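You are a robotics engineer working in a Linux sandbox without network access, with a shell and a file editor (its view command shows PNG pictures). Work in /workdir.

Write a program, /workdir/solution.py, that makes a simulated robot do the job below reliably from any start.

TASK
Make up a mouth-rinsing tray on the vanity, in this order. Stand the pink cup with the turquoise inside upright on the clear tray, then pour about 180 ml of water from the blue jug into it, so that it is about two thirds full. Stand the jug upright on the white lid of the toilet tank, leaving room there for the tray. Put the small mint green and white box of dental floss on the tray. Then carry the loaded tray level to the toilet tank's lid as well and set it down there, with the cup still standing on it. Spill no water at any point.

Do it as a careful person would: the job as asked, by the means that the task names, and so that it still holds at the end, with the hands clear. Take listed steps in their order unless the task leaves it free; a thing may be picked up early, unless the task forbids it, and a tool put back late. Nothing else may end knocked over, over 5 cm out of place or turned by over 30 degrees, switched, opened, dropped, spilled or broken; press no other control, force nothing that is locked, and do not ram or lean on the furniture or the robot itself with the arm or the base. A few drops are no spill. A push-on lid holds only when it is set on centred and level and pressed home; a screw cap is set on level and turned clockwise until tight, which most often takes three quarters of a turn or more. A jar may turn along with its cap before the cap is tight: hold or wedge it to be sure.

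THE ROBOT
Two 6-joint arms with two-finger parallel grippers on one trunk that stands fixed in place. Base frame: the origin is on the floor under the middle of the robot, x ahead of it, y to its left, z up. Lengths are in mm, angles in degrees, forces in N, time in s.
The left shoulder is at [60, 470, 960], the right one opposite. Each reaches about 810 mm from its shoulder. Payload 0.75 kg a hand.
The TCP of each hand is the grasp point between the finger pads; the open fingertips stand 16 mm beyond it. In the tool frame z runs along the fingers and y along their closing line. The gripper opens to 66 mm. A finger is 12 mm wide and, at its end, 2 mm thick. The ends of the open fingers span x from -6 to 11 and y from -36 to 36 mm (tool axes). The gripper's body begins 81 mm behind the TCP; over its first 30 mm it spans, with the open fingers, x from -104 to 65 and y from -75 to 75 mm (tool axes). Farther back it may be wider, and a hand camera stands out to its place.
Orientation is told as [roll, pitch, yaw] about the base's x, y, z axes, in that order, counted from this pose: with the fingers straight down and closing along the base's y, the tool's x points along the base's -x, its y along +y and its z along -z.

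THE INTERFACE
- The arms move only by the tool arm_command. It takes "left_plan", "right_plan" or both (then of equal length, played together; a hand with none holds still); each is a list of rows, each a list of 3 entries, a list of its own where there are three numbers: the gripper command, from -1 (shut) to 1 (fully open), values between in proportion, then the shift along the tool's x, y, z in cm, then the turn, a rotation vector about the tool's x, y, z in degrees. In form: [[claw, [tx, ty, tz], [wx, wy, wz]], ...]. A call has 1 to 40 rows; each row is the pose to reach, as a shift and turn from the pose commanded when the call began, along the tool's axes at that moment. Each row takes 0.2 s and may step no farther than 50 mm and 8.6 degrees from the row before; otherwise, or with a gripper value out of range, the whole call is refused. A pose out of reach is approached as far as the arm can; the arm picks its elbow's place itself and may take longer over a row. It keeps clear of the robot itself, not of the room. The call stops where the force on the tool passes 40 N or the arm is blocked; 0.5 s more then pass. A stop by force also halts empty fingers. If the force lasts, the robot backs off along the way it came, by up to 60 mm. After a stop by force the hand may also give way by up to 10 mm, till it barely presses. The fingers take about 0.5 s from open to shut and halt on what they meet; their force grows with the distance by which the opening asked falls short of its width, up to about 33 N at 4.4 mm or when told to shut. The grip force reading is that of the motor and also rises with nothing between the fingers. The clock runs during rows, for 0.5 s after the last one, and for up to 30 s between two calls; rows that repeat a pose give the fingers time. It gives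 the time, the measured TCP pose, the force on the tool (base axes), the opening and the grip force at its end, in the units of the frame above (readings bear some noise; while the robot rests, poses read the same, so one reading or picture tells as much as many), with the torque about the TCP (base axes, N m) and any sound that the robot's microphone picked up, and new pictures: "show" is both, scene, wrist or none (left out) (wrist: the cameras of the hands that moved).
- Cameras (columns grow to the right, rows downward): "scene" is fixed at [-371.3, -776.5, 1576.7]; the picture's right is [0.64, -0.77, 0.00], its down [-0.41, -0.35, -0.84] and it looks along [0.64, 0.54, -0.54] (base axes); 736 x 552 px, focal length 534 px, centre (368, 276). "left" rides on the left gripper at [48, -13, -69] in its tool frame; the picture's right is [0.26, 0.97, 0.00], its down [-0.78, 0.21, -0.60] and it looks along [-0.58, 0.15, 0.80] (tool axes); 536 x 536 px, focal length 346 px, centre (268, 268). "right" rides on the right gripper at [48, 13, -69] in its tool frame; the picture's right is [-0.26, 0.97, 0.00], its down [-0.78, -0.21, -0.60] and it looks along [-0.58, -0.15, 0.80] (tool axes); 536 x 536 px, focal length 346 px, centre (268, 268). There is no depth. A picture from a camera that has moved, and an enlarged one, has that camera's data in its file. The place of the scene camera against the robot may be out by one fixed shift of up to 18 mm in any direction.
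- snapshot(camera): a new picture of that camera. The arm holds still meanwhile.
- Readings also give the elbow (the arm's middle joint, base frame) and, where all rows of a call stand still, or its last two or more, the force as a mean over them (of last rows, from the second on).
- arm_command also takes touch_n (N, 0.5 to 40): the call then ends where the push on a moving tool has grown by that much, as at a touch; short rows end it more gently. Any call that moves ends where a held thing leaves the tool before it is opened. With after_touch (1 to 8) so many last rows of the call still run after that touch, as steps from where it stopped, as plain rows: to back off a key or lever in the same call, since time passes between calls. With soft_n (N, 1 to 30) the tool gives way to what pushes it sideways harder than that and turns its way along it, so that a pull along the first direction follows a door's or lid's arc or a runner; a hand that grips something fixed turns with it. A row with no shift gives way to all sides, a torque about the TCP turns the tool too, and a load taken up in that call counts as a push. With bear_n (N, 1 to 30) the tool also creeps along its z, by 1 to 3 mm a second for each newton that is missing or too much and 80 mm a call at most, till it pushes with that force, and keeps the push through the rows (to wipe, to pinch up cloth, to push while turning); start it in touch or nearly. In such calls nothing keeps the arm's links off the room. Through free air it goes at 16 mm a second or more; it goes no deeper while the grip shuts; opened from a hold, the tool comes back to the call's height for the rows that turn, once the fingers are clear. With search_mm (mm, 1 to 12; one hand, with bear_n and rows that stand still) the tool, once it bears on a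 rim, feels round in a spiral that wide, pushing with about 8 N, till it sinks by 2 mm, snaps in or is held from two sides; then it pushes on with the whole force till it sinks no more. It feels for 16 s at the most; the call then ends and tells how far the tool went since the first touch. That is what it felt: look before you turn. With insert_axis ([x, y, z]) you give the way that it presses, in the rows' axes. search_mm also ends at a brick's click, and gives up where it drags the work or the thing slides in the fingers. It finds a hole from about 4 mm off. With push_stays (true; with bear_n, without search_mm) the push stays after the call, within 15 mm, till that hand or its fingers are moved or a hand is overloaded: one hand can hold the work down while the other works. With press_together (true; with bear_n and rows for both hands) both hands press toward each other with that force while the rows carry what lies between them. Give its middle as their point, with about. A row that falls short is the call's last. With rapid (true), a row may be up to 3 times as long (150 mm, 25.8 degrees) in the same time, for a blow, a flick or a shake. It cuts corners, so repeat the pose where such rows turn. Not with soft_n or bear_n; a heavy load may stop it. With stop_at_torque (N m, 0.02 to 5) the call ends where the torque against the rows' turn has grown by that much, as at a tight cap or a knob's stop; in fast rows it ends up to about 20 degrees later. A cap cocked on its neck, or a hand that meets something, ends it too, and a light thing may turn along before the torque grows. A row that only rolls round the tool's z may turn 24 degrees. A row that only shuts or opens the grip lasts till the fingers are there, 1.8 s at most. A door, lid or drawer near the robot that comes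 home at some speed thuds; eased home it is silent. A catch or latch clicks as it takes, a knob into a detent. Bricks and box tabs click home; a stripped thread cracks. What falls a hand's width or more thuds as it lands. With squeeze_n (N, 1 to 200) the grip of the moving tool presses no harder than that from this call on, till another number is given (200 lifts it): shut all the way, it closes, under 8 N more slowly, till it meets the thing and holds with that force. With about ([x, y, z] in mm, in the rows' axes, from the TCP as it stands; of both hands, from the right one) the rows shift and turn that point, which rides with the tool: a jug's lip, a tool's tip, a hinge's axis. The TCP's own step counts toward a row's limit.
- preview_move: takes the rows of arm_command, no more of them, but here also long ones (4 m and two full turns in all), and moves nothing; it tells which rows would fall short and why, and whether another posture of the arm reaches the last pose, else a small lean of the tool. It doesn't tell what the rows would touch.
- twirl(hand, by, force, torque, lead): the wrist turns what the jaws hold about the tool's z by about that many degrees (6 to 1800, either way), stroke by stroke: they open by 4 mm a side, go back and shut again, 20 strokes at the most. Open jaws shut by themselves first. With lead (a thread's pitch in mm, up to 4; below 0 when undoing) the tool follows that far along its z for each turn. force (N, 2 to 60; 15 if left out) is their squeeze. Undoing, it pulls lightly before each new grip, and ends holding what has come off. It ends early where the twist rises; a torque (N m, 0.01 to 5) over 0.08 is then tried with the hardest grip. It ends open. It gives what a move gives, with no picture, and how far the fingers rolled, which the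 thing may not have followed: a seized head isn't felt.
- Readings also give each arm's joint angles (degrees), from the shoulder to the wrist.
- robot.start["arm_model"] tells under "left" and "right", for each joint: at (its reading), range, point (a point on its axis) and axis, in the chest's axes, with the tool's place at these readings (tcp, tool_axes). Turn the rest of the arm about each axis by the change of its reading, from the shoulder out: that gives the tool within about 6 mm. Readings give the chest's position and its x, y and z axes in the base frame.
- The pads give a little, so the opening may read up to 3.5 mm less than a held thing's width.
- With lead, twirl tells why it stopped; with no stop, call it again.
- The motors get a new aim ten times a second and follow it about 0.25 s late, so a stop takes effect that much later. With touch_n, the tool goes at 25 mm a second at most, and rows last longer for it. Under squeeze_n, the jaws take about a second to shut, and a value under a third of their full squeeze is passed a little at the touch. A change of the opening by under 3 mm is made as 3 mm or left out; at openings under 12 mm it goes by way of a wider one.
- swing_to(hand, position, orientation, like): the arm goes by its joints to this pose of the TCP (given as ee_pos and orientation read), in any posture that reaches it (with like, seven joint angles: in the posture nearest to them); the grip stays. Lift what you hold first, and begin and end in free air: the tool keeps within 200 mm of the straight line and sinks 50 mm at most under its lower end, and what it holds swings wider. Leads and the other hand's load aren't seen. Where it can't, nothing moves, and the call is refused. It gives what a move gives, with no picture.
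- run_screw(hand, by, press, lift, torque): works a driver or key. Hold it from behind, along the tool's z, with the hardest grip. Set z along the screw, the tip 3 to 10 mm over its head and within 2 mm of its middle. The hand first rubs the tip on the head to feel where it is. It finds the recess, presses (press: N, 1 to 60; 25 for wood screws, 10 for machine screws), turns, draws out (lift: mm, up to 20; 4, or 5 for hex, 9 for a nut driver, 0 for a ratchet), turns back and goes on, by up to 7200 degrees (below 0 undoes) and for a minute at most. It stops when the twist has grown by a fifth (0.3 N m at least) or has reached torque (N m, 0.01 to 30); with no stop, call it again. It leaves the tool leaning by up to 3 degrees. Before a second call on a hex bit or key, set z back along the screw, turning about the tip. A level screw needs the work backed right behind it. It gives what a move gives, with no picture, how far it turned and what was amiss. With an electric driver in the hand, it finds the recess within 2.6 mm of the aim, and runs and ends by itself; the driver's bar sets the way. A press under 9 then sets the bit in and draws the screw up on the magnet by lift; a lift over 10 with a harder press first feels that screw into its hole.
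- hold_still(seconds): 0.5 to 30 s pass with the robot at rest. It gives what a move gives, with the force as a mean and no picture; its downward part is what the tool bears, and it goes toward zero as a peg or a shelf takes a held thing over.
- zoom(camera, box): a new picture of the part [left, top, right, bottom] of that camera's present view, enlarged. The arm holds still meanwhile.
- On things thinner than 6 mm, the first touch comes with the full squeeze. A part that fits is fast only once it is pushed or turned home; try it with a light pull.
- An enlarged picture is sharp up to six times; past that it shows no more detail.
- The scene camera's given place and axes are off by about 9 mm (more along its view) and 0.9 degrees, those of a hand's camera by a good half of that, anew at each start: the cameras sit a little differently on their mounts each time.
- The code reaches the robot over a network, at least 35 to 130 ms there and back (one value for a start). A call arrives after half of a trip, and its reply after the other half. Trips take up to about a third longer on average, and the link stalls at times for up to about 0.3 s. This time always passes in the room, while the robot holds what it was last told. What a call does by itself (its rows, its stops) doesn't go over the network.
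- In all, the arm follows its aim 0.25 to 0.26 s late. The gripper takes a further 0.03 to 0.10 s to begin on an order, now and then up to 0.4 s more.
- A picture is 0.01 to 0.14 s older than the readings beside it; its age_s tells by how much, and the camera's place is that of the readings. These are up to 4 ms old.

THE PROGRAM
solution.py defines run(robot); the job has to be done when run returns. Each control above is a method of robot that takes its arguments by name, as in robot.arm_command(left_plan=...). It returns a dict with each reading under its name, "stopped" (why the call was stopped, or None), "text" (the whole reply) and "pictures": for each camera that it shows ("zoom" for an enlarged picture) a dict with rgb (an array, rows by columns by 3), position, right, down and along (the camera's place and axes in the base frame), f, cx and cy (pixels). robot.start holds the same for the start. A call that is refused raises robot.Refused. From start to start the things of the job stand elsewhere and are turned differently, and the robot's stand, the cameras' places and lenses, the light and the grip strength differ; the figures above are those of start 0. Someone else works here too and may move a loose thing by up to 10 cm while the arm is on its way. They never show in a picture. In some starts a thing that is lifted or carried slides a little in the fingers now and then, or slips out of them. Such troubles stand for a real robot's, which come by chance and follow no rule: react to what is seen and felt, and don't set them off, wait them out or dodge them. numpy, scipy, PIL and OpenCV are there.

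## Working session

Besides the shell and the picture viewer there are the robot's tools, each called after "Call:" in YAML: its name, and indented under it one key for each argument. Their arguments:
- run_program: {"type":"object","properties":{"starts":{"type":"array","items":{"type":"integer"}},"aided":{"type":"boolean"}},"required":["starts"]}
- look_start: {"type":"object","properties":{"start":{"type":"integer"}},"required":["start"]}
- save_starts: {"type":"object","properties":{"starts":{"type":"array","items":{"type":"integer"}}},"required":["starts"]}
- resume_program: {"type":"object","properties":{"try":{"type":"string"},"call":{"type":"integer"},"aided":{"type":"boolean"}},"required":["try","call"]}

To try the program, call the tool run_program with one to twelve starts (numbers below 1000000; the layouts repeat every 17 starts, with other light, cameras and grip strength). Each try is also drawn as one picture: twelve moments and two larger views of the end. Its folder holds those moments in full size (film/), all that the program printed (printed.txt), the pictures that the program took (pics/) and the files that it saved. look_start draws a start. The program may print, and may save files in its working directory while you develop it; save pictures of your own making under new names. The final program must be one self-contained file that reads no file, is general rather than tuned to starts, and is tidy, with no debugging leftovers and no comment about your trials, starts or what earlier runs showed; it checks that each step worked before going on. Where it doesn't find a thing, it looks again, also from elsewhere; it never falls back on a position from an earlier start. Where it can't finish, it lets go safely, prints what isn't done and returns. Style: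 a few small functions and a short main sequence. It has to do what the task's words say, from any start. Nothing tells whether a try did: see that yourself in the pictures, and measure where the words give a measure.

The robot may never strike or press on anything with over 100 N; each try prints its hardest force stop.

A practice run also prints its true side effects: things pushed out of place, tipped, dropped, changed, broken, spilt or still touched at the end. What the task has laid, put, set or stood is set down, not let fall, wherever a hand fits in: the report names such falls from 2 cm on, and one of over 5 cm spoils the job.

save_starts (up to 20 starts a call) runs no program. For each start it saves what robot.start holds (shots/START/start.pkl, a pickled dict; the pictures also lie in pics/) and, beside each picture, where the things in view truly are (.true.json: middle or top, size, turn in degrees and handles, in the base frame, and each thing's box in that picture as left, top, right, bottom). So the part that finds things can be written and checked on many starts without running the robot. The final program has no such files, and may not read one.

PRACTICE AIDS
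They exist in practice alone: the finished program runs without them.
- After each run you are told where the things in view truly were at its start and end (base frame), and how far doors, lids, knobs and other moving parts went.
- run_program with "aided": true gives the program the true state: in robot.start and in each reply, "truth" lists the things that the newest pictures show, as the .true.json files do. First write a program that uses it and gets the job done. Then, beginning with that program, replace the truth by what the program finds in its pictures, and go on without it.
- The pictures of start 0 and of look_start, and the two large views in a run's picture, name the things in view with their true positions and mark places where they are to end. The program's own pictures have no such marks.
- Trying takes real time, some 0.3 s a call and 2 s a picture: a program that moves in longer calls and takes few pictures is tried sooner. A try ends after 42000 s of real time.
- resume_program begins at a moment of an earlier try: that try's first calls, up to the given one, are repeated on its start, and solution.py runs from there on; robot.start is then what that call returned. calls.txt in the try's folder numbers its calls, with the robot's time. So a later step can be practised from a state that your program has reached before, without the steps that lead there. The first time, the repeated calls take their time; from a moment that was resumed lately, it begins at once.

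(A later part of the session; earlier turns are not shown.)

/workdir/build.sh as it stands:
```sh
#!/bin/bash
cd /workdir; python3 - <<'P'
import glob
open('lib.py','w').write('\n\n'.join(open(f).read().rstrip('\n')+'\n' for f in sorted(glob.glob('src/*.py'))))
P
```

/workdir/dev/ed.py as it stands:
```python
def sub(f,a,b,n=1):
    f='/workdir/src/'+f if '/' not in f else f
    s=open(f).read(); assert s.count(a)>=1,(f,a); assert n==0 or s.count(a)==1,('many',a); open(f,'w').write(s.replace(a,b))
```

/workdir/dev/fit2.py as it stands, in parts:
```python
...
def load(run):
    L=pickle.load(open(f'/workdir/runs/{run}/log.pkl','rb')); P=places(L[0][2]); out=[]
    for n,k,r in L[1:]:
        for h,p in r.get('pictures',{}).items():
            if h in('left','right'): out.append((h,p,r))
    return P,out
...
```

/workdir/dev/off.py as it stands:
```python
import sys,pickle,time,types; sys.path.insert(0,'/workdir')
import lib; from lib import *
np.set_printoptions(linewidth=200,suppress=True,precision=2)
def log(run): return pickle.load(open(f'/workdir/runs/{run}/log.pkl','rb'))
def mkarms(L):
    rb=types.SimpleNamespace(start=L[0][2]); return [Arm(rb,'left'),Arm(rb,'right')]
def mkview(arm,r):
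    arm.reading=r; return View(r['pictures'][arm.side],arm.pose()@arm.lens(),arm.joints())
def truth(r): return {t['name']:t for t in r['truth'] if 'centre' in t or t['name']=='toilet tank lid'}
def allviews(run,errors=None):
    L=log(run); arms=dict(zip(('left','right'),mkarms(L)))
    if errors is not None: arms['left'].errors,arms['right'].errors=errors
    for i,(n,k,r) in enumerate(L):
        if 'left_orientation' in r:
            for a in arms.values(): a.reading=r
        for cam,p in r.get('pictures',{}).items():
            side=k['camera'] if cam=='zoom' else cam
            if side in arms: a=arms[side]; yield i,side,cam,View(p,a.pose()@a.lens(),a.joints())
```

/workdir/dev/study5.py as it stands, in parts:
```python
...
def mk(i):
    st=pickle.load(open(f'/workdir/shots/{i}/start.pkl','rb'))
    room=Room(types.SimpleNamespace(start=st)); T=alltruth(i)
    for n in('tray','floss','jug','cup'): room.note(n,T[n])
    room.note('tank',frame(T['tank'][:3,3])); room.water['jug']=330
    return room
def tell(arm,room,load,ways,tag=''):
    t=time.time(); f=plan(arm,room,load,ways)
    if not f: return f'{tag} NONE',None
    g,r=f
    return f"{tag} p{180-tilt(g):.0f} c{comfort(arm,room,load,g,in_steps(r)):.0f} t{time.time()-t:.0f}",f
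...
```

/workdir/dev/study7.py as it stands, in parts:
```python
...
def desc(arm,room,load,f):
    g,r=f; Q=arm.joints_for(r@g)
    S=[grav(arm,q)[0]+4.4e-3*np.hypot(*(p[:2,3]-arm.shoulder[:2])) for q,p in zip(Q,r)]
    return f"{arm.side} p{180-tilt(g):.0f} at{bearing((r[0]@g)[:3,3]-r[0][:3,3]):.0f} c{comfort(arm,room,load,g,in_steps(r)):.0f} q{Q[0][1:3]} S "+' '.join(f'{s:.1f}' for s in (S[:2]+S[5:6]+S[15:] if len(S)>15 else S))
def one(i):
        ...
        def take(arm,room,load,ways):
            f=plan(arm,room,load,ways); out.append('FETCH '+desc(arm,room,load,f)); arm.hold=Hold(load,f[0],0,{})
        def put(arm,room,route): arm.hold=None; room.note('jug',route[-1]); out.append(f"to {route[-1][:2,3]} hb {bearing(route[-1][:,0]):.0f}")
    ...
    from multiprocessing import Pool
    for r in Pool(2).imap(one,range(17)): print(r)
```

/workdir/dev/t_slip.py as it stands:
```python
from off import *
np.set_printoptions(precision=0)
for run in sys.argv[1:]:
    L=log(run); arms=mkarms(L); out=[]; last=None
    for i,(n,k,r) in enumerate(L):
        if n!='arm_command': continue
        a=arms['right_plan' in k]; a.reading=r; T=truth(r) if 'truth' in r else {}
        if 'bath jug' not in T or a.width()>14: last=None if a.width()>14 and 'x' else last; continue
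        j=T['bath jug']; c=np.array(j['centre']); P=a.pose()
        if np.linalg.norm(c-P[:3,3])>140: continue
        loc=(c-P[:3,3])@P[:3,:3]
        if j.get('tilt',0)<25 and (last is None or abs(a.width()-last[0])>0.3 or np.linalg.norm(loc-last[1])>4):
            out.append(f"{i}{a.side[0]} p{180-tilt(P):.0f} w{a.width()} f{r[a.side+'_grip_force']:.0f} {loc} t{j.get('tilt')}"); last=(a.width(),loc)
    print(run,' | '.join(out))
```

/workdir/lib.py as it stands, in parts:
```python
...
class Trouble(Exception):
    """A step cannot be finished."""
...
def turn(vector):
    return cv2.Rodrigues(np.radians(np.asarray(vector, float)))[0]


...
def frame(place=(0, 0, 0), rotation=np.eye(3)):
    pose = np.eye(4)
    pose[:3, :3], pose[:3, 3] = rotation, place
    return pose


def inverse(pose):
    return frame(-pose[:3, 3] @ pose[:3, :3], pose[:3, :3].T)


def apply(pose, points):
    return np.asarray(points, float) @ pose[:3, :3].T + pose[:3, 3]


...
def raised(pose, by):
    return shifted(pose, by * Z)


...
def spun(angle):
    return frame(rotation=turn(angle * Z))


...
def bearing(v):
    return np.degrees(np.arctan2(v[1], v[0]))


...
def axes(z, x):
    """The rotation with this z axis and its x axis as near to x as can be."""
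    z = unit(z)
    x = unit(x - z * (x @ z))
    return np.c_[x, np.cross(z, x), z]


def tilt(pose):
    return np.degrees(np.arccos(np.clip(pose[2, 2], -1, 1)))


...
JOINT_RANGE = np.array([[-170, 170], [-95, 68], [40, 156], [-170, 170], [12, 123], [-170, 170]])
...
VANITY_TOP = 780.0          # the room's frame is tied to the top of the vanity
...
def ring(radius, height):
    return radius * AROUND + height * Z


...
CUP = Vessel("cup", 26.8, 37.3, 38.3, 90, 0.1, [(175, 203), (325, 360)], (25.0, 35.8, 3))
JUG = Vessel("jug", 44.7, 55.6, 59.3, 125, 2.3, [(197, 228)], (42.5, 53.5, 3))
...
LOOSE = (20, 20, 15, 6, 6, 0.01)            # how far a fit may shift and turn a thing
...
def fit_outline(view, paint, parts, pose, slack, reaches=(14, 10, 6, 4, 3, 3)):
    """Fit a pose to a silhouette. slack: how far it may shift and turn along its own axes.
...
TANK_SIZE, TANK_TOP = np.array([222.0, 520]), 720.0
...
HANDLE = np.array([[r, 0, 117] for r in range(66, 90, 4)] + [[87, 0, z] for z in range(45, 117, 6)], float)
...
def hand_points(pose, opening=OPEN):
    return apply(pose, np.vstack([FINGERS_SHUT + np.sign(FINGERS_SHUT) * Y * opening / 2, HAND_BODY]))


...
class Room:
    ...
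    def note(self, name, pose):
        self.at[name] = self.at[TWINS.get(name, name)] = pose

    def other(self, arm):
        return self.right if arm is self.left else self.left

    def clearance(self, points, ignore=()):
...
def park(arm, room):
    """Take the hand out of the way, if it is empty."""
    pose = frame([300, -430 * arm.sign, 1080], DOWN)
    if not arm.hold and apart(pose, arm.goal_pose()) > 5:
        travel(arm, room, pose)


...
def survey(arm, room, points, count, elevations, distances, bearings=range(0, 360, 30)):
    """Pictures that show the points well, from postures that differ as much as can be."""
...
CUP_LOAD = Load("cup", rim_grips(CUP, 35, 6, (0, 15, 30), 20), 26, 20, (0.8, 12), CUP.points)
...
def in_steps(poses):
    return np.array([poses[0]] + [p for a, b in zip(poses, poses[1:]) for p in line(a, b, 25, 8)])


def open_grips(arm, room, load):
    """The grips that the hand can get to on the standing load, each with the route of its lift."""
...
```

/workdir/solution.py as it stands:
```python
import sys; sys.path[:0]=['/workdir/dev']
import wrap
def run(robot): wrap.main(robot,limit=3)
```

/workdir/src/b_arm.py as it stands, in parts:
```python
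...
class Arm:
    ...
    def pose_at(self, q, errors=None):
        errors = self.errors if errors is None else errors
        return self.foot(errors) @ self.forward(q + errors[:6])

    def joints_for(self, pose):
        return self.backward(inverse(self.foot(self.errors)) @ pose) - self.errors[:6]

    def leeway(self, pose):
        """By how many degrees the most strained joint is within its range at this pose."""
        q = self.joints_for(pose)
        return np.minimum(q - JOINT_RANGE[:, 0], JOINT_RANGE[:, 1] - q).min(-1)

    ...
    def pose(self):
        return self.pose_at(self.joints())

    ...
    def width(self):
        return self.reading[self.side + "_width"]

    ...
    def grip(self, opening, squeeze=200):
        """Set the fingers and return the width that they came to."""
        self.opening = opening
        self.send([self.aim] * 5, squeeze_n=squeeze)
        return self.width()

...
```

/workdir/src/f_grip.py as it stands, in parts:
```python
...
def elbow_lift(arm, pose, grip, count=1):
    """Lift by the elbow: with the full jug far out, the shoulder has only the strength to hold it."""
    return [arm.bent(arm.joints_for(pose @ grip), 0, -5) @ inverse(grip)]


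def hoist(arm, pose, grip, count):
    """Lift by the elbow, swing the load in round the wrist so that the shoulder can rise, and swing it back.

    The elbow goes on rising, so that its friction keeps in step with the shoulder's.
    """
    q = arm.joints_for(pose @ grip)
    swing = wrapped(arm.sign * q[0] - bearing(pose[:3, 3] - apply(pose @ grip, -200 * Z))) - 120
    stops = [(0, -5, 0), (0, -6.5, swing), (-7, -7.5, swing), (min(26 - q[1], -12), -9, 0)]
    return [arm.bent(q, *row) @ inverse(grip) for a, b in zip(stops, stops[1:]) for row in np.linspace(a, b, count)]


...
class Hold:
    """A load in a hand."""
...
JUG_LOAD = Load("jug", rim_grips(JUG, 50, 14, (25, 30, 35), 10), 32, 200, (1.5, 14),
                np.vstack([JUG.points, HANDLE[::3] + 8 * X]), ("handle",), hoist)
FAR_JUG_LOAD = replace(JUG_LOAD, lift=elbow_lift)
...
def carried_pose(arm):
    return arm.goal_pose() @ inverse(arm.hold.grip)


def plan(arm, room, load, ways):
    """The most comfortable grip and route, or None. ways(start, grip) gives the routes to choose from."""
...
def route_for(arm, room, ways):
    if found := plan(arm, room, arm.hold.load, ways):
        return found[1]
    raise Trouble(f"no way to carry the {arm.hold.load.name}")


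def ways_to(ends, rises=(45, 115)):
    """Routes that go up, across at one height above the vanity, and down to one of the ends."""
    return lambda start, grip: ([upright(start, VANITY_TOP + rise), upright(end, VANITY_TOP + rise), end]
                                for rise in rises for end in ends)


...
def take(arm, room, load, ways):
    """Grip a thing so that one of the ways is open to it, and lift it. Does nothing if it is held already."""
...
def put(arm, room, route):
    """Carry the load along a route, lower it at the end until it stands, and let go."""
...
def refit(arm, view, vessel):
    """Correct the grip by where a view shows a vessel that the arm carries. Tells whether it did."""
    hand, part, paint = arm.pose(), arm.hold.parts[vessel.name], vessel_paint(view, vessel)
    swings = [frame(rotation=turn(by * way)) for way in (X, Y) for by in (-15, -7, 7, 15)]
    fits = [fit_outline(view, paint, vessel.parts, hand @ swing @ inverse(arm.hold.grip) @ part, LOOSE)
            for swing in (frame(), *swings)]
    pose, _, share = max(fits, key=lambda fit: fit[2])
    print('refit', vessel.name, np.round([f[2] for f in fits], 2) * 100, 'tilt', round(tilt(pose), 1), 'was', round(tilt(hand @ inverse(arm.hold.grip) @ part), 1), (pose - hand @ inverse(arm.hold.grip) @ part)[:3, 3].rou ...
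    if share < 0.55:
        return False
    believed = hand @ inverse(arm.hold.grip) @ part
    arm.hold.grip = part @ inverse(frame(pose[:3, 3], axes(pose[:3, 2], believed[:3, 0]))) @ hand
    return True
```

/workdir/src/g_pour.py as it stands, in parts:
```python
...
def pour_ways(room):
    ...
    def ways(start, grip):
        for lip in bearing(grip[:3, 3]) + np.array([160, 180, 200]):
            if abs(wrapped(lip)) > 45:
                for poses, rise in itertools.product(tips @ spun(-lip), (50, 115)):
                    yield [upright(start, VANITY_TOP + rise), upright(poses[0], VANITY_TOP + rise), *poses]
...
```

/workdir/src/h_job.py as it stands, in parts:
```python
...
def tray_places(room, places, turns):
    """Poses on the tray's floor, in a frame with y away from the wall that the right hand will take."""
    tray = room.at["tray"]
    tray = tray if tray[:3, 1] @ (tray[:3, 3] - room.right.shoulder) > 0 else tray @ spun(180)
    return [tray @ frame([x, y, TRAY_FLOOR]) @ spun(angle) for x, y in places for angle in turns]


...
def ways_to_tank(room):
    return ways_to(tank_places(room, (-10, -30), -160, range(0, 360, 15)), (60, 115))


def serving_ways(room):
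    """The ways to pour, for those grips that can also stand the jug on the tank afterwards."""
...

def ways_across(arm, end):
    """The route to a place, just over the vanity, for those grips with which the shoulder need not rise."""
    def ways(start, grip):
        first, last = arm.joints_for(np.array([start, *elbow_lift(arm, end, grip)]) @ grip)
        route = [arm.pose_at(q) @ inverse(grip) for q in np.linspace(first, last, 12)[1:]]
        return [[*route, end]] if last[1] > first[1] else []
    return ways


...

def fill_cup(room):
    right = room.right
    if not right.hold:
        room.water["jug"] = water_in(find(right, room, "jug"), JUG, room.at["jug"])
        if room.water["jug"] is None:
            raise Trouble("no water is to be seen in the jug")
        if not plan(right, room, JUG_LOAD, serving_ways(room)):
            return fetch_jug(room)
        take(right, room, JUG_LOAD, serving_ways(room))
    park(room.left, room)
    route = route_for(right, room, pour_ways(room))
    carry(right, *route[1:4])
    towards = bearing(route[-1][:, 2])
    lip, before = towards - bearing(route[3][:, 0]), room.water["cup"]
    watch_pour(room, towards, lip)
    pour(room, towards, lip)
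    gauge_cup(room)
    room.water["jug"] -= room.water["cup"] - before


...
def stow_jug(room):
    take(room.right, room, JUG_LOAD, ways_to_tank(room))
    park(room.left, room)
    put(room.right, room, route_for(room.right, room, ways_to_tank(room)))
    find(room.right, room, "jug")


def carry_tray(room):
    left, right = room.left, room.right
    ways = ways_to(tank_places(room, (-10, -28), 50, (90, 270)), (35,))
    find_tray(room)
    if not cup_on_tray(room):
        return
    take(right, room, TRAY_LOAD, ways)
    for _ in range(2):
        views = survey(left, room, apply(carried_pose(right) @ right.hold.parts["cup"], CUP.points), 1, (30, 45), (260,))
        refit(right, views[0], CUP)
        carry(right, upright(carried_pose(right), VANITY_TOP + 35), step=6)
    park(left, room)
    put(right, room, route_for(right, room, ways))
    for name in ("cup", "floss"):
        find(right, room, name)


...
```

```bash
cd /workdir/dev && cat > t_jug.py <<'P'
from off import *
np.set_printoptions(precision=0)
for spec in sys.argv[1:]:
    run,side,a0,a1=spec.split(':'); L=log(run); a=mkarms(L)[side=='right']; print(run)
    for i in range(int(a0),min(int(a1)+1,len(L))):
        n,k,r=L[i]
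        if side+'_plan' not in k: continue
        a.reading=r; P=a.pose(); j=truth(r).get('bath jug',{})
        print(' ',i,len(k[side+'_plan']),r['clock'],'tcp',P[:3,3],f'p{180-tilt(P):.0f} w',a.width(),r[side+'_grip_force'],j.get('centre'),j.get('tilt'),j.get('yaw'),'Tq',r[side+'_torque'],[l for l in r['text'].splitlines() if ':' not in l.split(' ')[0][-1:] and not l.startswith(('left','right','chest','stops'))])
P
python3 t_jug.py 021_start7:right:93:99 021_start13:right:96:102 021_start15:right:122:126 021_start15:left:96:100 024_start15:left:16:20 024_start15:right:42:45 016_start2:right:96:100 018_start20:right:98:103
```

```text
021_start7
  93 5 279.6 tcp [531. -17. 890.] p31 w 6.1 30.1 [500.0, 31.0, 843.0] 0 -180.0 Tq [-0.27, 0.45, -0.04] []
  94 8 281.9 tcp [532. -16. 911.] p31 w 5.8 30.5 [505.0, 27.0, 857.0] 7 180.0 Tq [0.06, -0.36, 0.11] []
  95 40 290.5 tcp [ 436. -151.  925.] p30 w 5.1 29.9 [491.0, -146.0, 872.0] 5 65.0 Tq [0.27, -0.18, 0.23] []
  96 40 299.1 tcp [ 492. -130. 1076.] p31 w 5.1 29.5 [504.0, -78.0, 1022.0] 5 137.0 Tq [-0.51, 0.29, -0.28] []
  97 22 304.1 tcp [ 473.  -82. 1125.] p32 w 4.8 29.6 [449.0, -34.0, 1071.0] 5 175.0 Tq [-0.46, 0.2, -0.16] []
  98 24 309.6 tcp [464. -85. 938.] p30 w 4.8 29.9 [429.0, -43.0, 884.0] 5 -172.0 Tq [0.04, -0.39, 0.12] []
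021_start13
  96 5 284.2 tcp [577. -63. 895.] p32 w 5.9 31.7 [552.0, -16.0, 843.0] 1 178.0 Tq [-0.01, 0.19, -0.04] []
  97 8 286.4 tcp [578. -64. 919.] p31 w 5.6 31.8 [555.0, -19.0, 862.0] 4 177.0 Tq [-0.03, -0.32, 0.05] []
  98 40 295.0 tcp [ 492. -196.  925.] p32 w 5.6 32.3 [548.0, -190.0, 868.0] 3 70.0 Tq [0.11, -0.11, 0.2] []
  99 40 303.5 tcp [ 526. -194. 1058.] p33 w 5.2 32.2 [559.0, -151.0, 997.0] 4 116.0 Tq [-0.38, 0.36, -0.23] []
  100 32 310.5 tcp [ 514. -125. 1120.] p32 w 4.2 31.6 [495.0, -74.0, 1059.0] 5 171.0 Tq [-0.15, -0.23, 0.0] []
  101 23 315.7 tcp [ 479. -152.  943.] p31 w 3.2 32.0 [461.0, -101.0, 881.0] 5 167.0 Tq [-0.53, 0.26, -0.11] []
021_start15
  122 5 366.4 tcp [561. -42. 886.] p30 w 5.6 32.5 [536.0, -11.0, 843.0] 0 -113.0 Tq [0.17, 0.12, 0.07] []
  123 8 368.6 tcp [560. -42. 905.] p28 w 4.8 33.3 [542.0, -11.0, 856.0] 8 -115.0 Tq [-0.05, -0.32, 0.12] []
  124 40 370.2 tcp [565. -50. 909.] p29 w 4.8 33.8 [550.0, -17.0, 859.0] 9 -120.0 Tq [-0.5, 0.23, -0.14] ['stopped in row 5 (right hand): the force on the tool passed its limit at 40 N (the readings are from after the stop); the commanded pose is now the measured one']
  125 8 371.4 tcp [564. -51. 905.] p29 w 4.8 32.8 [549.0, -18.0, 855.0] 8 -120.0 Tq [-0.37, 0.33, -0.12] ['stopped in row 3 (right hand): the force on the tool passed its limit at 40 N (the readings are from after the stop); the commanded pose is now the measured one']
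  126 13 372.6 tcp [561. -54. 898.] p28 w 4.8 33.2 [545.0, -22.0, 848.0] 8 -120.0 Tq [-0.17, 0.1, -0.04] ['stopped in row 4 (right hand): the force on the tool passed its limit at 40 N (the readings are from after the stop); the commanded pose is now the measured one']
021_start15
  96 5 294.3 tcp [565. 113. 893.] p32 w 5.6 33.6 [567.0, 46.0, 843.0] 0 -94.0 Tq [0.24, 0.42, 0.03] []
  97 8 296.5 tcp [568. 113. 914.] p31 w 5.6 33.6 [569.0, 46.0, 862.0] 1 -94.0 Tq [0.06, -0.26, -0.09] []
  98 16 300.3 tcp [556.  54. 917.] p30 w 5.6 33.3 [535.0, -10.0, 867.0] 1 -114.0 Tq [0.45, 0.24, 0.11] []
  99 4 301.7 tcp [555.  53. 913.] p30 w 5.6 33.5 [533.0, -12.0, 863.0] 1 -114.0 Tq [0.53, 0.18, 0.14] []
  100 6 303.6 tcp [557.  53. 909.] p31 w 5.6 32.8 [536.0, -11.0, 859.0] 1 -114.0 Tq [0.43, 0.1, 0.04] []
024_start15
  16 5 293.4 tcp [518.  47. 888.] p33 w 4.8 32.9 [568.0, 46.0, 843.0] 0 -94.0 Tq [-0.28, -0.17, 0.08] []
  17 8 295.6 tcp [522.  44. 904.] p32 w 4.8 33.2 [571.0, 44.0, 858.0] 1 -94.0 Tq [-0.27, -0.06, 0.09] []
  18 14 299.1 tcp [498. -22. 913.] p33 w 4.8 33.2 [547.0, -24.0, 868.0] 0 -94.0 Tq [0.28, 0.38, -0.03] []
  19 5 300.7 tcp [492. -19. 897.] p32 w 4.8 33.1 [541.0, -21.0, 852.0] 1 -94.0 Tq [0.29, 0.42, -0.06] []
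  20 5 302.3 tcp [493. -20. 898.] p33 w 4.8 33.0 [541.0, -22.0, 853.0] 1 -95.0 Tq [0.26, 0.44, -0.09] []
024_start15
  42 5 361.3 tcp [506.   9. 885.] p33 w 5.6 33.5 [554.0, -28.0, 843.0] 0 -93.0 Tq [-0.33, 0.22, 0.03] []
  43 9 363.7 tcp [508.  10. 903.] p32 w 5.6 33.4 [555.0, -28.0, 861.0] 1 -93.0 Tq [0.11, 0.22, 0.04] []
  44 40 372.4 tcp [ 556. -164.  925.] p37 w 2.4 32.7 [510.0, -205.0, 845.0] 4 174.0 Tq [0.45, -0.19, 0.21] []
  45 40 381.1 tcp [ 535.  -87. 1066.] p34 w 2.6 33.1 [549.0, -144.0, 992.0] 4 -125.0 Tq [-0.16, 0.35, -0.17] []
016_start2
  96 5 279.9 tcp [527. -77. 892.] p26 w 4.3 32.8 [519.0, -12.0, 843.0] 0 76.0 Tq [0.15, -0.26, 0.06] []
  97 10 282.4 tcp [525. -79. 917.] p25 w 4.3 32.9 [517.0, -13.0, 868.0] 1 75.0 Tq [-0.1, -0.33, 0.09] []
  98 17 286.4 tcp [ 393. -178.  946.] p26 w 4.3 33.1 [391.0, -110.0, 897.0] 1 70.0 Tq [-0.32, 0.1, -0.04] []
018_start20
  98 5 304.1 tcp [533. -66. 890.] p30 w 4.9 32.8 [504.0, -15.0, 844.0] 2 176.0 Tq [-0.22, 0.17, -0.04] []
  99 10 306.6 tcp [532. -69. 916.] p29 w 5.2 33.3 [503.0, -19.0, 868.0] 1 176.0 Tq [-0.02, -0.39, 0.09] []
  100 17 310.6 tcp [ 423. -170.  948.] p31 w 5.2 33.4 [370.0, -144.0, 900.0] 2 -150.0 Tq [-0.16, -0.35, -0.02] []
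  103 1 318.4 tcp [ 422. -171.  948.] p31 w 5.2 33.1 [369.0, -145.0, 901.0] 2 -150.0 Tq [-0.32, -0.02, 0.1] []
```

```bash
cd /workdir/dev && ls ../runs/024_start15/pics | head -40 | tr '\n' ' '; cat t_show.py; python3 t_show.py 2 1 024_start15:38,50
```

```text
107_left.json 107_left.png 111_right.json 111_right.png 113_right.json 113_right.png 117_right.json 117_right.png 122_left.json 122_left.png 142_right.json 142_right.png 145_right.json 145_right.png 148_right.json 148_right.png 152_right.json 152_right.png 166_left.json 166_left.png 178_right.json 178_right.png 182_right.json 182_right.png 184_right.json 184_right.png 187_right.json 187_right.png 189_right.json 189_right.png 192_right.json 192_right.png 194_right.json 194_right.png 197_right.json 197_right.png 199_right.json 199_right.png 203_right.json 203_right.png from off import *
# usage: cols scale run:call ...
ims=[]; cols,sc=int(sys.argv[1]),float(sys.argv[2]); cache={}
for s in sys.argv[3:]:
    run,cs=s.split(':'); L=cache.setdefault(run,None) or log(run); cache={run:L}
    for c in cs.split(','):
        for p in L[int(c)][2].get('pictures',{}).values():
            im=np.ascontiguousarray(p['rgb'][:536,:536]); cv2.putText(im,f'{run[4:]} {c}',(10,28),0,.8,(255,0,0),2); ims.append(im)
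while len(ims)%cols: ims.append(0*ims[0])
M=np.vstack([np.hstack(ims[k:k+cols]) for k in range(0,len(ims),cols)])
cv2.imwrite('/workdir/pics/m.png',cv2.resize(M[...,::-1],None,fx=sc,fy=sc,interpolation=cv2.INTER_AREA))
```

View /workdir/pics/m.png

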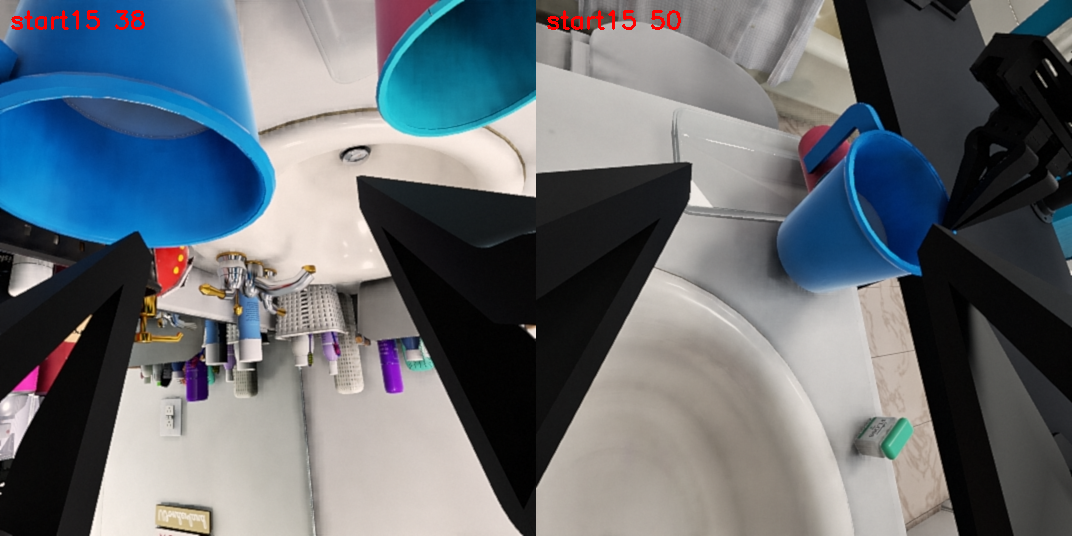

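```bash
cd /workdir/dev && python3 - <<'P'
import sys; sys.path.insert(0,'/workdir/dev')
from ed import sub
sub('f_grip.py','''arm.joints_for(pose @ grip), 0, -5) @ inverse(grip)]''','''arm.joints_for(pose @ grip), 0, -7) @ inverse(grip)]''')
sub('f_grip.py','''[(0, -5, 0), (0, -6.5, swing), (-7, -7.5, swing), (min(26 - q[1], -12), -9, 0)]''','''[(0, -8, 0), (0, -9, swing), (-7, -10, swing), (min(26 - q[1], -12), -11, 0)]''')
sub('f_grip.py','''def ways_to(ends, rises=(45, 115)):''','''def ways_to(ends, rises=(50, 135)):''')
sub('g_pour.py','''(50, 115)):''','''(55, 145)):''')
sub('h_job.py','''range(0, 360, 15)), (60, 115))''','''range(0, 360, 15)), (60, 145))''')
sub('f_grip.py','''    swings = [frame(rotation=turn(by * way)) for way in (X, Y) for by in (-15, -7, 7, 15)]
    fits = [fit_outline(view, paint, vessel.parts, hand @ swing @ inverse(arm.hold.grip) @ part, LOOSE)
            for swing in (frame(), *swings)]
''','''    believed = hand @ inverse(arm.hold.grip) @ part
    swings = [frame(), *(frame(rotation=turn(by * way)) for way in (X, Y) for by in (-15, -7, 7, 15))]
    fits = [fit_outline(view, paint, vessel.parts, raised(hand @ swing @ inverse(hand) @ believed, -slide), LOOSE)
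            for swing in swings for slide in (0, 14, 28)]
''')
sub('f_grip.py','''np.round([f[2] for f in fits], 2) * 100''','''np.sort([f[2] for f in fits])[::-1][:18:4].round(2)''')
sub('f_grip.py','''    believed = hand @ inverse(arm.hold.grip) @ part
    arm.hold.grip = part @ inverse(frame(pose[:3, 3], axes(pose[:3, 2], believed[:3, 0]))) @ hand
    return True''','''    arm.hold.grip = part @ inverse(frame(pose[:3, 3], axes(pose[:3, 2], believed[:3, 0]))) @ hand
    print('slid', (arm.hold.grip[2, 3] - arm.hold.load.grips[0][2, 3]).round(1))
    if arm.hold.grip[2, 3] > arm.hold.load.grips[0][2, 3] + 16:
        raise Trouble(f"the {arm.hold.load.name} has slid to the fingers' ends")
    return True


def check_grip(arm, room, vessel):
    """Look with the other hand at how a carried vessel hangs, and correct the grip by it."""
    for elevations in ((20, 35, 45), (10, 55)):
        points = apply(carried_pose(arm) @ arm.hold.parts[vessel.name], vessel.points)
        if any(refit(arm, view, vessel) for view in survey(room.other(arm), room, points, 1, elevations, (260, 320))):
            return
    raise Trouble(f"the carried {vessel.name} is not to be seen")''')
sub('h_job.py','''        views = survey(left, room, apply(carried_pose(right) @ right.hold.parts["cup"], CUP.points), 1, (30, 45), (260,))
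        refit(right, views[0], CUP)
''','''        check_grip(right, room, CUP)
''')
sub('h_job.py','''        take(right, room, JUG_LOAD, serving_ways(room))
    park(room.left, room)
''','''        take(right, room, JUG_LOAD, serving_ways(room))
        check_grip(right, room, JUG)
    park(room.left, room)
''')
sub('h_job.py','''    take(room.right, room, JUG_LOAD, ways_to_tank(room))
    park''','''    take(room.right, room, JUG_LOAD, ways_to_tank(room))
    check_grip(room.right, room, JUG)
    park''')
P
cd .. && ./build.sh && cd dev && time python3 study7.py
```

```text
0 | right p35 at154 c16 q[40.84 67.34] S 11.1 11.3 10.1 10.0 9.9 9.6 9.7 9.2 8.9 9.0 9.1 | stow p35 c20 t0 q[40.73 80.16] t6
1 | right p35 at133 c14 q[42.18 64.85] S 11.2 11.4 10.2 9.9 9.9 9.6 9.7 9.2 8.9 9.0 9.1 | stow p35 c20 t0 q[40.73 80.16] t5
2 | right p30 at141 c17 q[39.7  67.56] S 10.9 11.1 10.0 9.8 9.8 9.1 9.2 8.5 8.2 8.2 8.4 | stow p30 c17 t0 q[39.95 79.6 ] t6
3 | right p35 at133 c14 q[42.18 64.85] S 11.2 11.4 10.2 9.9 9.9 7.9 8.1 7.9 8.0 8.3 8.6 | stow p35 c15 t0 q[39.06 83.4 ] t4
4 | right p35 at139 c9 q[44.72 60.11] S 11.5 11.6 10.4 9.8 9.7 10.7 10.8 10.2 9.8 9.9 10.0 | stow p35 c11 t0 q[41.37 78.92] t7
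5 | right p35 at133 c14 q[42.18 64.85] S 11.2 11.4 10.2 9.9 9.9 9.6 9.7 9.2 8.9 9.0 9.1 | stow p35 c20 t0 q[40.73 80.16] t6
6 | right p35 at133 c14 q[42.18 64.85] S 11.2 11.4 10.2 9.9 9.9 9.6 9.7 9.2 8.9 9.0 9.1 | stow p35 c20 t0 q[40.73 80.16] t5
7 | right p35 at-67 c2 q[46.41 56.93] S 11.7 11.8 10.3 9.8 9.8 8.7 8.7 9.1 9.8 10.4 11.0 | stow p35 c19 t0 q[42.58 76.57] t5
8 | right p25 at149 c19 q[37.22 70.46] S 10.6 10.8 9.9 9.7 9.7 9.1 9.2 9.0 9.1 9.4 9.7 | stow p25 c10 t0 q[41.1  75.66] t5
9 | right p35 at133 c14 q[42.18 64.85] S 11.2 11.4 10.2 9.9 9.9 9.6 9.7 9.2 8.9 9.0 9.1 | stow p35 c20 t0 q[40.73 80.16] t4
10 | right p25 at153 c15 q[39.83 65.72] S 10.9 11.0 10.1 9.7 9.7 9.4 9.5 8.9 8.6 8.7 8.9 | stow p25 c10 t0 q[41.1  75.66] t4
11 | right p35 at-67 c2 q[46.41 56.93] S 11.7 11.8 10.3 9.8 9.8 8.7 8.7 9.1 9.8 10.4 11.0 | stow p35 c19 t0 q[42.58 76.57] t4
12 | FETCH left p30 at99 c3 q[48.97 50.26] S 11.7 11.8 11.7 11.7 11.7 11.6 11.6 11.6 11.6 11.5 11.5 11.5 11.4 11.4 | to [496.  -1.] hb -160 | right p30 at154 c14 q[40.47 66.15] S 11.0 11.2 10.1 9.9 9.8 9.8 9.9 9.7 9.8 10.0 10.2 | stow p30 c-2 t0 q[46.58 66.81] t7
13 | right p35 at-77 c2 q[46.59 56.6 ] S 11.7 11.8 10.3 9.8 9.8 8.7 8.7 9.0 9.5 10.0 10.5 | stow p35 c3 t0 q[53.35 55.47] t2
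14 | FETCH left p25 at-177 c14 q[37.04 70.78] S 10.6 10.8 10.8 10.8 10.8 10.9 10.9 10.9 11.0 11.0 11.0 11.1 11.1 11.0 | to [491.  -1.] hb 94 | right p30 at158 c14 q[39.4 68.1] S 10.9 11.1 10.0 9.9 9.9 10.0 10.1 9.9 9.9 10.1 10.4 | stow p30 c20 t0 q[37.57 84.14] t10
15 | FETCH left p35 at-161 c13 q[39.43 69.92] S 11.0 11.1 11.2 11.2 11.3 11.3 11.4 11.4 11.5 11.5 11.5 11.6 11.6 11.5 | to [541.  -1.] hb -94 | right p35 at159 c8 q[45.19 59.23] S 11.5 11.7 10.5 9.8 9.7 10.2 10.3 10.2 10.4 10.6 10.9 | stow p35 c8 t0 q[45.27 71.32] t5
16 | right p35 at-67 c2 q[46.41 56.93] S 11.7 11.8 10.3 9.8 9.8 8.7 8.7 9.1 9.8 10.4 11.0 | stow p35 c19 t0 q[42.58 76.57] t5
real	0m49.768s
user	1m18.483s
sys	0m1.271s
```

```bash
cd /workdir/dev && python3 - <<'P'
import sys,re; sys.path.insert(0,'/workdir/dev')
from ed import sub
sub('g_pour.py','''(55, 145)):''','''(60, 140)):''')
sub('h_job.py','''range(0, 360, 15)), (60, 145))''','''range(0, 360, 15)), (60, 120, 140))''')
sub('f_grip.py','''np.vstack([JUG.points, HANDLE[::3] + 8 * X]), ("handle",), hoist)''','''np.vstack([JUG.points, ring(JUG.foot, -15)[::4], HANDLE[::3] + 8 * X]), ("handle",), hoist)''')
s=open('/workdir/src/h_job.py').read()
a=s.index('def ways_across'); b=s.index('def fill_cup')
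s=s[:a]+'''def ways_across(arm, ends):
    """Routes to one of the ends, just over the vanity, on which the shoulder need not rise."""
    def ways(start, grip):
        for end in ends:
            first, last = arm.joints_for(np.array([start, *elbow_lift(arm, end, grip)]) @ grip)
            if last[1] > first[1] - 0.3:
                yield [*(arm.pose_at(q) @ inverse(grip) for q in np.linspace(first, last, 12)[1:]), end]
    return ways


def is_handy(room, spot):
    """Whether the right hand could take the jug for the pour if it stood at this spot."""
    here = room.at["jug"]
    room.note("jug", spot)
    is_free = room.clearance(apply(spot, JUG_LOAD.points), ("jug", "handle", "tank")) > 12
    found = is_free and plan(room.right, room, JUG_LOAD, serving_ways(room))
    room.note("jug", here)
    return bool(found)


def fetch_jug(room):
    """Stand the jug by the vanity's right edge, within the right hand's reach."""
    for x in range(-230, -139, 15):
        spot = frame(apply(room.at["tank"], [x, 446, VANITY_TOP - TANK_TOP]), room.at["jug"][:3, :3])
        ends = [spot @ spun(angle) for angle in range(-40, 41, 20) if is_handy(room, spot @ spun(angle))]
        for arm in (room.left, room.right):
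            if plan(arm, room, FAR_JUG_LOAD, ways_across(arm, ends)):
                take(arm, room, FAR_JUG_LOAD, ways_across(arm, ends))
                return put(arm, room, route_for(arm, room, ways_across(arm, ends)))
    raise Trouble("no way to take the jug")


'''+s[b:]
open('/workdir/src/h_job.py','w').write(s)
sub('/workdir/dev/study7.py','''f=plan(arm,room,load,ways); out.append('FETCH '+desc(arm,room,load,f)); arm.hold=Hold(load,f[0],0,{})''','''f=plan(arm,room,load,ways); out.append('FETCH '+desc(arm,room,load,f)); arm.hold=Hold(load,f[0],0,{}); arm.goal=arm.joints_for(f[1][1]@f[0])''')
sub('/workdir/dev/study7.py','''range(17)''','''map(int,sys.argv[1:]) if sys.argv[1:] else range(17)''')
P
cd .. && ./build.sh && cd dev && time python3 study7.py 7 8 10 12 13 14 15
```

```text
7 | right p35 at-67 c2 q[46.41 56.93] S 11.7 11.8 10.3 9.8 9.8 8.6 8.7 9.1 9.8 10.4 11.0 | stow p35 c11 t0 q[42.58 76.57] t4
8 | right p25 at159 c11 q[36.21 72.27] S 10.5 10.7 9.8 9.6 9.6 9.1 9.2 9.0 9.1 9.4 9.7 | stow p25 c11 t0 q[40.96 75.93] t8
10 | right p25 at153 c11 q[39.83 65.72] S 10.9 11.0 10.1 9.7 9.7 9.4 9.5 8.9 8.6 8.7 8.9 | stow p25 c11 t0 q[41.1  75.66] t7
12 | FETCH left p35 at67 c8 q[45.44 58.76] S 11.6 11.7 11.8 12.0 12.1 12.1 12.1 12.1 11.9 11.8 11.7 11.6 11.6 11.5 | to [496.   3.] hb 140 | right p30 at164 c11 q[40.49 66.1 ] S 11.0 11.2 10.1 9.8 9.8 9.8 9.9 9.7 9.8 10.0 10.2 | stow p30 c5 t0 q[46.78 66.43] t13
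13 | right p35 at-77 c2 q[46.59 56.6 ] S 11.7 11.8 10.3 9.8 9.8 8.7 8.7 9.0 9.5 10.0 10.5 | stow p35 c3 t0 q[53.35 55.47] t2
14 | FETCH left p25 at163 c14 q[39.61 66.13] S 10.7 10.9 10.9 10.9 10.9 10.9 10.9 11.0 11.0 11.0 11.0 11.0 11.0 10.9 | to [491.   3.] hb 114 | right p25 at170 c11 q[41.72 62.26] S 11.1 11.2 10.3 9.7 9.6 10.3 10.3 10.1 10.1 10.3 10.5 | stow p25 c11 t0 q[39.04 79.58] t27
15 | FETCH left p35 at179 c14 q[42.66 63.95] S 11.1 11.2 11.3 11.3 11.3 11.4 11.4 11.4 11.4 11.5 11.5 11.5 11.6 11.5 | to [541.   3.] hb -74 | right p35 at159 c7 q[45.88 57.94] S 11.6 11.7 10.5 9.8 9.7 10.6 10.6 10.4 10.5 10.7 10.9 | stow p35 c11 t0 q[45.34 71.19] t12
real	0m40.643s
user	1m6.682s
sys	0m0.967s
```

```bash
cd /workdir/dev && python3 - <<'P'
import sys,re; sys.path.insert(0,'/workdir/dev')
from ed import sub
sub('h_job.py','''(60, 120, 140))''','''(60, 125))''')
P
cd .. && ./build.sh && cd dev && cat > study8.py <<'P'
from study5 import *
for i in map(int,sys.argv[1:]):
    room=mk(i); left,right=room.left,room.right
    s,f=tell(left,room,CUP_LOAD,ways_to(tray_places(room,[(35,7)],range(0,360,20))),'cup'); room.note('cup',f[1][-1])
    tw=ways_to_tank(room)
    for g,lift in open_grips(right,room,JUG_LOAD):
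        r=in_steps(lift); Q=right.joints_for(r@g); lee=np.minimum(Q-JOINT_RANGE[:,0],JOINT_RANGE[:,1]-Q).min(0)
        if lee.min()<-3: continue
        car=('jug','handle')
        ends=np.array([x[-1] for x in tw(lift[-1],g)])
        c=[room.clearance(np.vstack([hand_points(p@g,16) for p in r]),car),room.clearance(np.vstack([apply(p,JUG_LOAD.points) for p in r]),(*car,'tank'))]
        print(i,f"p{180-tilt(g):.0f} at{bearing((r[0]@g)[:3,3]-r[0][:3,3]):.0f} flip{np.sign((r[0]@g)[2,0]):.0f}",Q[0][1:3],'lee',lee,'clear',np.array(c),'stow',right.leeway(ends@g).max().round())
P
python3 study8.py 7 13
```

```text
7 p30 at-89 flip1 [50. 48.] lee [119.  18.  -3. 138.   0.  36.] clear [35. 17.] stow 28.0
7 p35 at-87 flip1 [48. 53.] lee [118.  19.   2. 134.   1.  39.] clear [25. 17.] stow 28.0
7 p35 at-83 flip-1 [49. 52.] lee [119.  19.   1. 134.  -0.  22.] clear [44. 17.] stow 27.0
7 p30 at-79 flip1 [49. 50.] lee [121.  19.  -1. 139.   1.  27.] clear [38. 16.] stow 30.0
7 p30 at-74 flip-1 [50. 49.] lee [122.  18.  -2. 138.   0.  18.] clear [45. 15.] stow 29.0
7 p35 at-77 flip1 [47. 56.] lee [121.  21.   5. 134.   2.  30.] clear [26. 16.] stow 29.0
7 p35 at-73 flip-1 [48. 55.] lee [121.  20.   4. 134.   1.  22.] clear [51. 16.] stow 29.0
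7 p30 at-69 flip1 [49. 50.] lee [123.  19.  -1. 139.   1.  16.] clear [47.  4.] stow 29.0
7 p35 at-67 flip1 [46. 57.] lee [123.  21.   6. 134.   2.  18.] clear [46.  4.] stow 29.0
7 p35 at-63 flip-1 [47. 55.] lee [123.  20.   4. 134.   1.  22.] clear [36.  4.] stow 29.0
7 p35 at-57 flip1 [47. 55.] lee [125.  20.   4. 134.   2.   6.] clear [ 30. -14.] stow 28.0
7 p35 at-53 flip-1 [48. 53.] lee [125.  19.   2. 134.   0.  22.] clear [ 26. -14.] stow 27.0
7 p35 at-43 flip-1 [51. 48.] lee [127.  17.  -3. 134.  -2.  23.] clear [ 19. -30.] stow 29.0
13 p35 at-97 flip1 [50. 51.] lee [124.  18.  -0. 133.  -0.  42.] clear [24. 17.] stow 21.0
13 p35 at-93 flip-1 [50. 50.] lee [124.  17.  -1. 133.  -1.  23.] clear [35. 17.] stow 20.0
13 p30 at-89 flip1 [49. 49.] lee [127.  18.  -2. 138.   1.  31.] clear [35. 17.] stow 20.0
13 p35 at-87 flip1 [47. 55.] lee [126.  20.   4. 134.   1.  34.] clear [25. 17.] stow 21.0
13 p35 at-83 flip-1 [48. 54.] lee [126.  19.   3. 134.   0.  22.] clear [44. 17.] stow 20.0
13 p30 at-79 flip1 [49. 50.] lee [129.  19.  -1. 139.   1.  20.] clear [38. 16.] stow 20.0
13 p30 at-74 flip-1 [50. 48.] lee [129.  17.  -3. 138.  -0.  18.] clear [46. 16.] stow 19.0
13 p35 at-77 flip1 [47. 57.] lee [128.  21.   6. 134.   2.  23.] clear [26. 15.] stow 21.0
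13 p35 at-73 flip-1 [47. 55.] lee [128.  20.   4. 134.   1.  22.] clear [51. 15.] stow 20.0
13 p30 at-69 flip1 [50. 48.] lee [131.  18.  -3. 139.   1.   9.] clear [47.  6.] stow 19.0
13 p35 at-67 flip1 [47. 56.] lee [130.  21.   5. 134.   2.  11.] clear [46.  6.] stow 21.0
13 p35 at-63 flip-1 [48. 54.] lee [130.  20.   3. 134.   1.  22.] clear [36.  6.] stow 20.0
13 p35 at-53 flip-1 [50. 50.] lee [132.  18.  -1. 134.  -1.  23.] clear [ 26. -12.] stow 20.0
13 p35 at133 flip-1 [51. 49.] lee [124.  17.  -2. 134.  23.  83.] clear [28. 17.] stow 20.0
```

```bash
cd /workdir/dev && python3 - <<'P'
import sys,re; sys.path.insert(0,'/workdir/dev')
from ed import sub
sub('f_grip.py','''-200 * Z))) - 120''','''-200 * Z))) - 108''')
P
cd .. && ./build.sh && cd dev && python3 study7.py 7 13; sed -i 's/limit=3/limit=2/' ../solution.py
```

```text
7 | right p35 at-77 c5 q[46.71 56.37] S 11.7 11.8 10.5 9.7 9.7 8.6 8.7 9.1 9.8 10.4 11.0 | stow p35 c11 t0 q[45.32 71.24] t6
13 | right p35 at-77 c6 q[46.59 56.6 ] S 11.7 11.8 10.4 9.8 9.8 8.6 8.6 9.0 9.6 10.0 10.5 | stow p35 c11 t0 q[47.04 67.88] t2
```

Call:
resume_program:
  try: "021_start15"
  call: 80
  aided: true

```text
start 15: the program ran to its end; ended at 725 s after 166 calls; force stops 0; side effects: none; picture: runs/025_start15/film.png
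truly, at the start (base frame, mm): rinsing cup middle [359.0, 142.0, 825.0], turned -86.0 degrees; clear tray top [380.0, 30.0, 783.0], turned 0.0 degrees; bath jug middle [567.0, 46.0, 843.0], turned -94.0 degrees; toilet tank lid top [726.0, -443.0, 720.0], turned -90.0 degrees; dental floss box middle [293.0, 311.0, 798.0], turned 27.0 degrees; clear tray middle [380.0, 30.0, 794.0], turned 0.0 degrees; floss box lid middle [293.0, 311.0, 822.0], turned to -0.0 degrees (shut 0.0, open 140.0)
truly, at the end (base frame, mm): rinsing cup middle [705.0, -428.0, 769.0], turned -157.0 degrees; clear tray top [702.0, -392.0, 723.0], turned -90.0 degrees; bath jug middle [697.0, -616.0, 782.0], turned -124.0 degrees; toilet tank lid top [726.0, -443.0, 720.0], turned -90.0 degrees; dental floss box middle [699.0, -330.0, 742.0], turned -180.0 degrees; clear tray middle [702.0, -392.0, 734.0], turned -90.0 degrees
truly, parts that move: floss box lid turns from 0 (shut) to 140 (open) degrees: -0 at the start, -0 to -0 on the way, -0 at the end; soap dispenser pump slides from 0 (shut) to 14 (open) mm: -0 at the start, -0 to -0 on the way, -0 at the end; body mist can button slides from 0 (shut) to 3 (open) mm: -0 at the start, -0 to -0 on the way, -0 at the end; basin cold tap turns from 0 (shut) to 80 (open) degrees: 0 at the start, 0 to 0 on the way, 0 at the end; flush lever turns from 0 (shut) to 35 (open) degrees: -0 at the start, -0 to -0 on the way, -0 at the end; basin stopper slides from 0 (shut) to 10 (open) mm: 0 at the start, 0 to 0 on the way, 0 at the end
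[166 724s] Done, with 178 ml in the cup.
```

```bash
cd /workdir && cat > dev/nn.sh <<'P'
#!/bin/bash
# short notes of a run
grep -E 'STEP|Trouble|slid|width|water|pour|Done|Not done|phantom|misfit' /workdir/runs/$1/notes.txt | sed -E 's/ real [0-9]+s//; s/ [0-9]+s\]/]/; s/STEP (let_go|park)//' | cut -c1-110 | tr '\n' ' '; echo
P
chmod +x dev/nn.sh; dev/nn.sh 025_start15; grep refit runs/025_start15/notes.txt | cut -c1-140; cd dev; python3 t_slip.py 025_start15 | cut -c1-900
```

```text
[0] STEP fill_cup [16] width 5.8 [28] STEP fill_cup [43] width 5.6 [49] slid -5.4 [55] slid -3.3 [57] slid 1.7 [59] slid 0.7 [61] slid 0.6 [63] slid 0.4 [69] pour {'cup': 0.0, 'jug': np.float64(357.0273804002233)} 52.463098071717916 70.70632969311895 [72] water 178.4580596022722 [72] STEP stow_jug [74] slid 0.6 [91] STEP add_floss [100] width 17.2 [123] STEP carry_tray [136] width 2.0 [139] slid -7.0 [142] slid -3.6 [165]  [165]  [165]  [165]  [166] Done, with 178 ml in the cup. 
[49 398s] refit jug [0.9 0.9 0.9 0.9 0.5] tilt 0.8 was 0.9 [0.4 1.  4.9] w 5.6
[55 418s] refit jug [0.9 0.9 0.9 0.9 0.9] tilt 2.1 was 0.8 [-0.5  0.7 -2.4] w 5.6
[57 422s] refit jug [0.9 0.9 0.9 0.9 0.9] tilt 28.4 was 27.9 [ 3.  10.2 -3.8] w 4.4
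[59 425s] refit jug [1. 1. 1. 1. 1.] tilt 41.0 was 40.2 [0.2 1.6 1.1] w 4.4
[61 428s] refit jug [0.9 0.9 0.9 0.9 0.9] tilt 46.0 was 46.2 [0.3 0.3 0.3] w 4.4
[63 429s] refit jug [1.  0.9 0.9 0.9 0.9] tilt 46.7 was 46.6 [ 0.  -0.3 -0.1] w 4.4
[74 448s] refit jug [0.8 0.8 0.7 0.7 0.5] tilt 3.2 was 0.8 [ 1.6  7.  -0.9] w 3.6
[139 643s] refit cup [1.  1.  1.  0.9 0.6] tilt 1.1 was 1.3 [1.9 1.9 7.9] w 2.0
[142 647s] refit cup [1.  0.9 0.9 0.9 0.9] tilt 0.9 was 0.6 [-1.7 -0.6 -3.6] w 2.0
025_start15 16l p32 w5.8 f32 [-14. -49.  49.] t0 | 43r p33 w5.6 f33 [ 45. -55.  26.] t0 | 45r p37 w5.6 f33 [ 54. -54.  31.] t1 | 46r p33 w5.6 f33 [ 46. -52.  28.] t1 | 51r p34 w5.6 f34 [ 46. -49.  28.] t0 | 54r p33 w5.6 f33 [ 45. -50.  28.] t1 | 71r p29 w3.6 f34 [ 41. -49.  39.] t4 | 76r p27 w3.6 f33 [ 43. -52.  39.] t1 | 77r p25 w2.4 f33 [ 42. -57.  48.] t4 | 78r p25 w2.4 f33 [ 44. -58.  53.] t4 | 81r p27 w2.4 f33 [ 48. -61.  49.] t3
```

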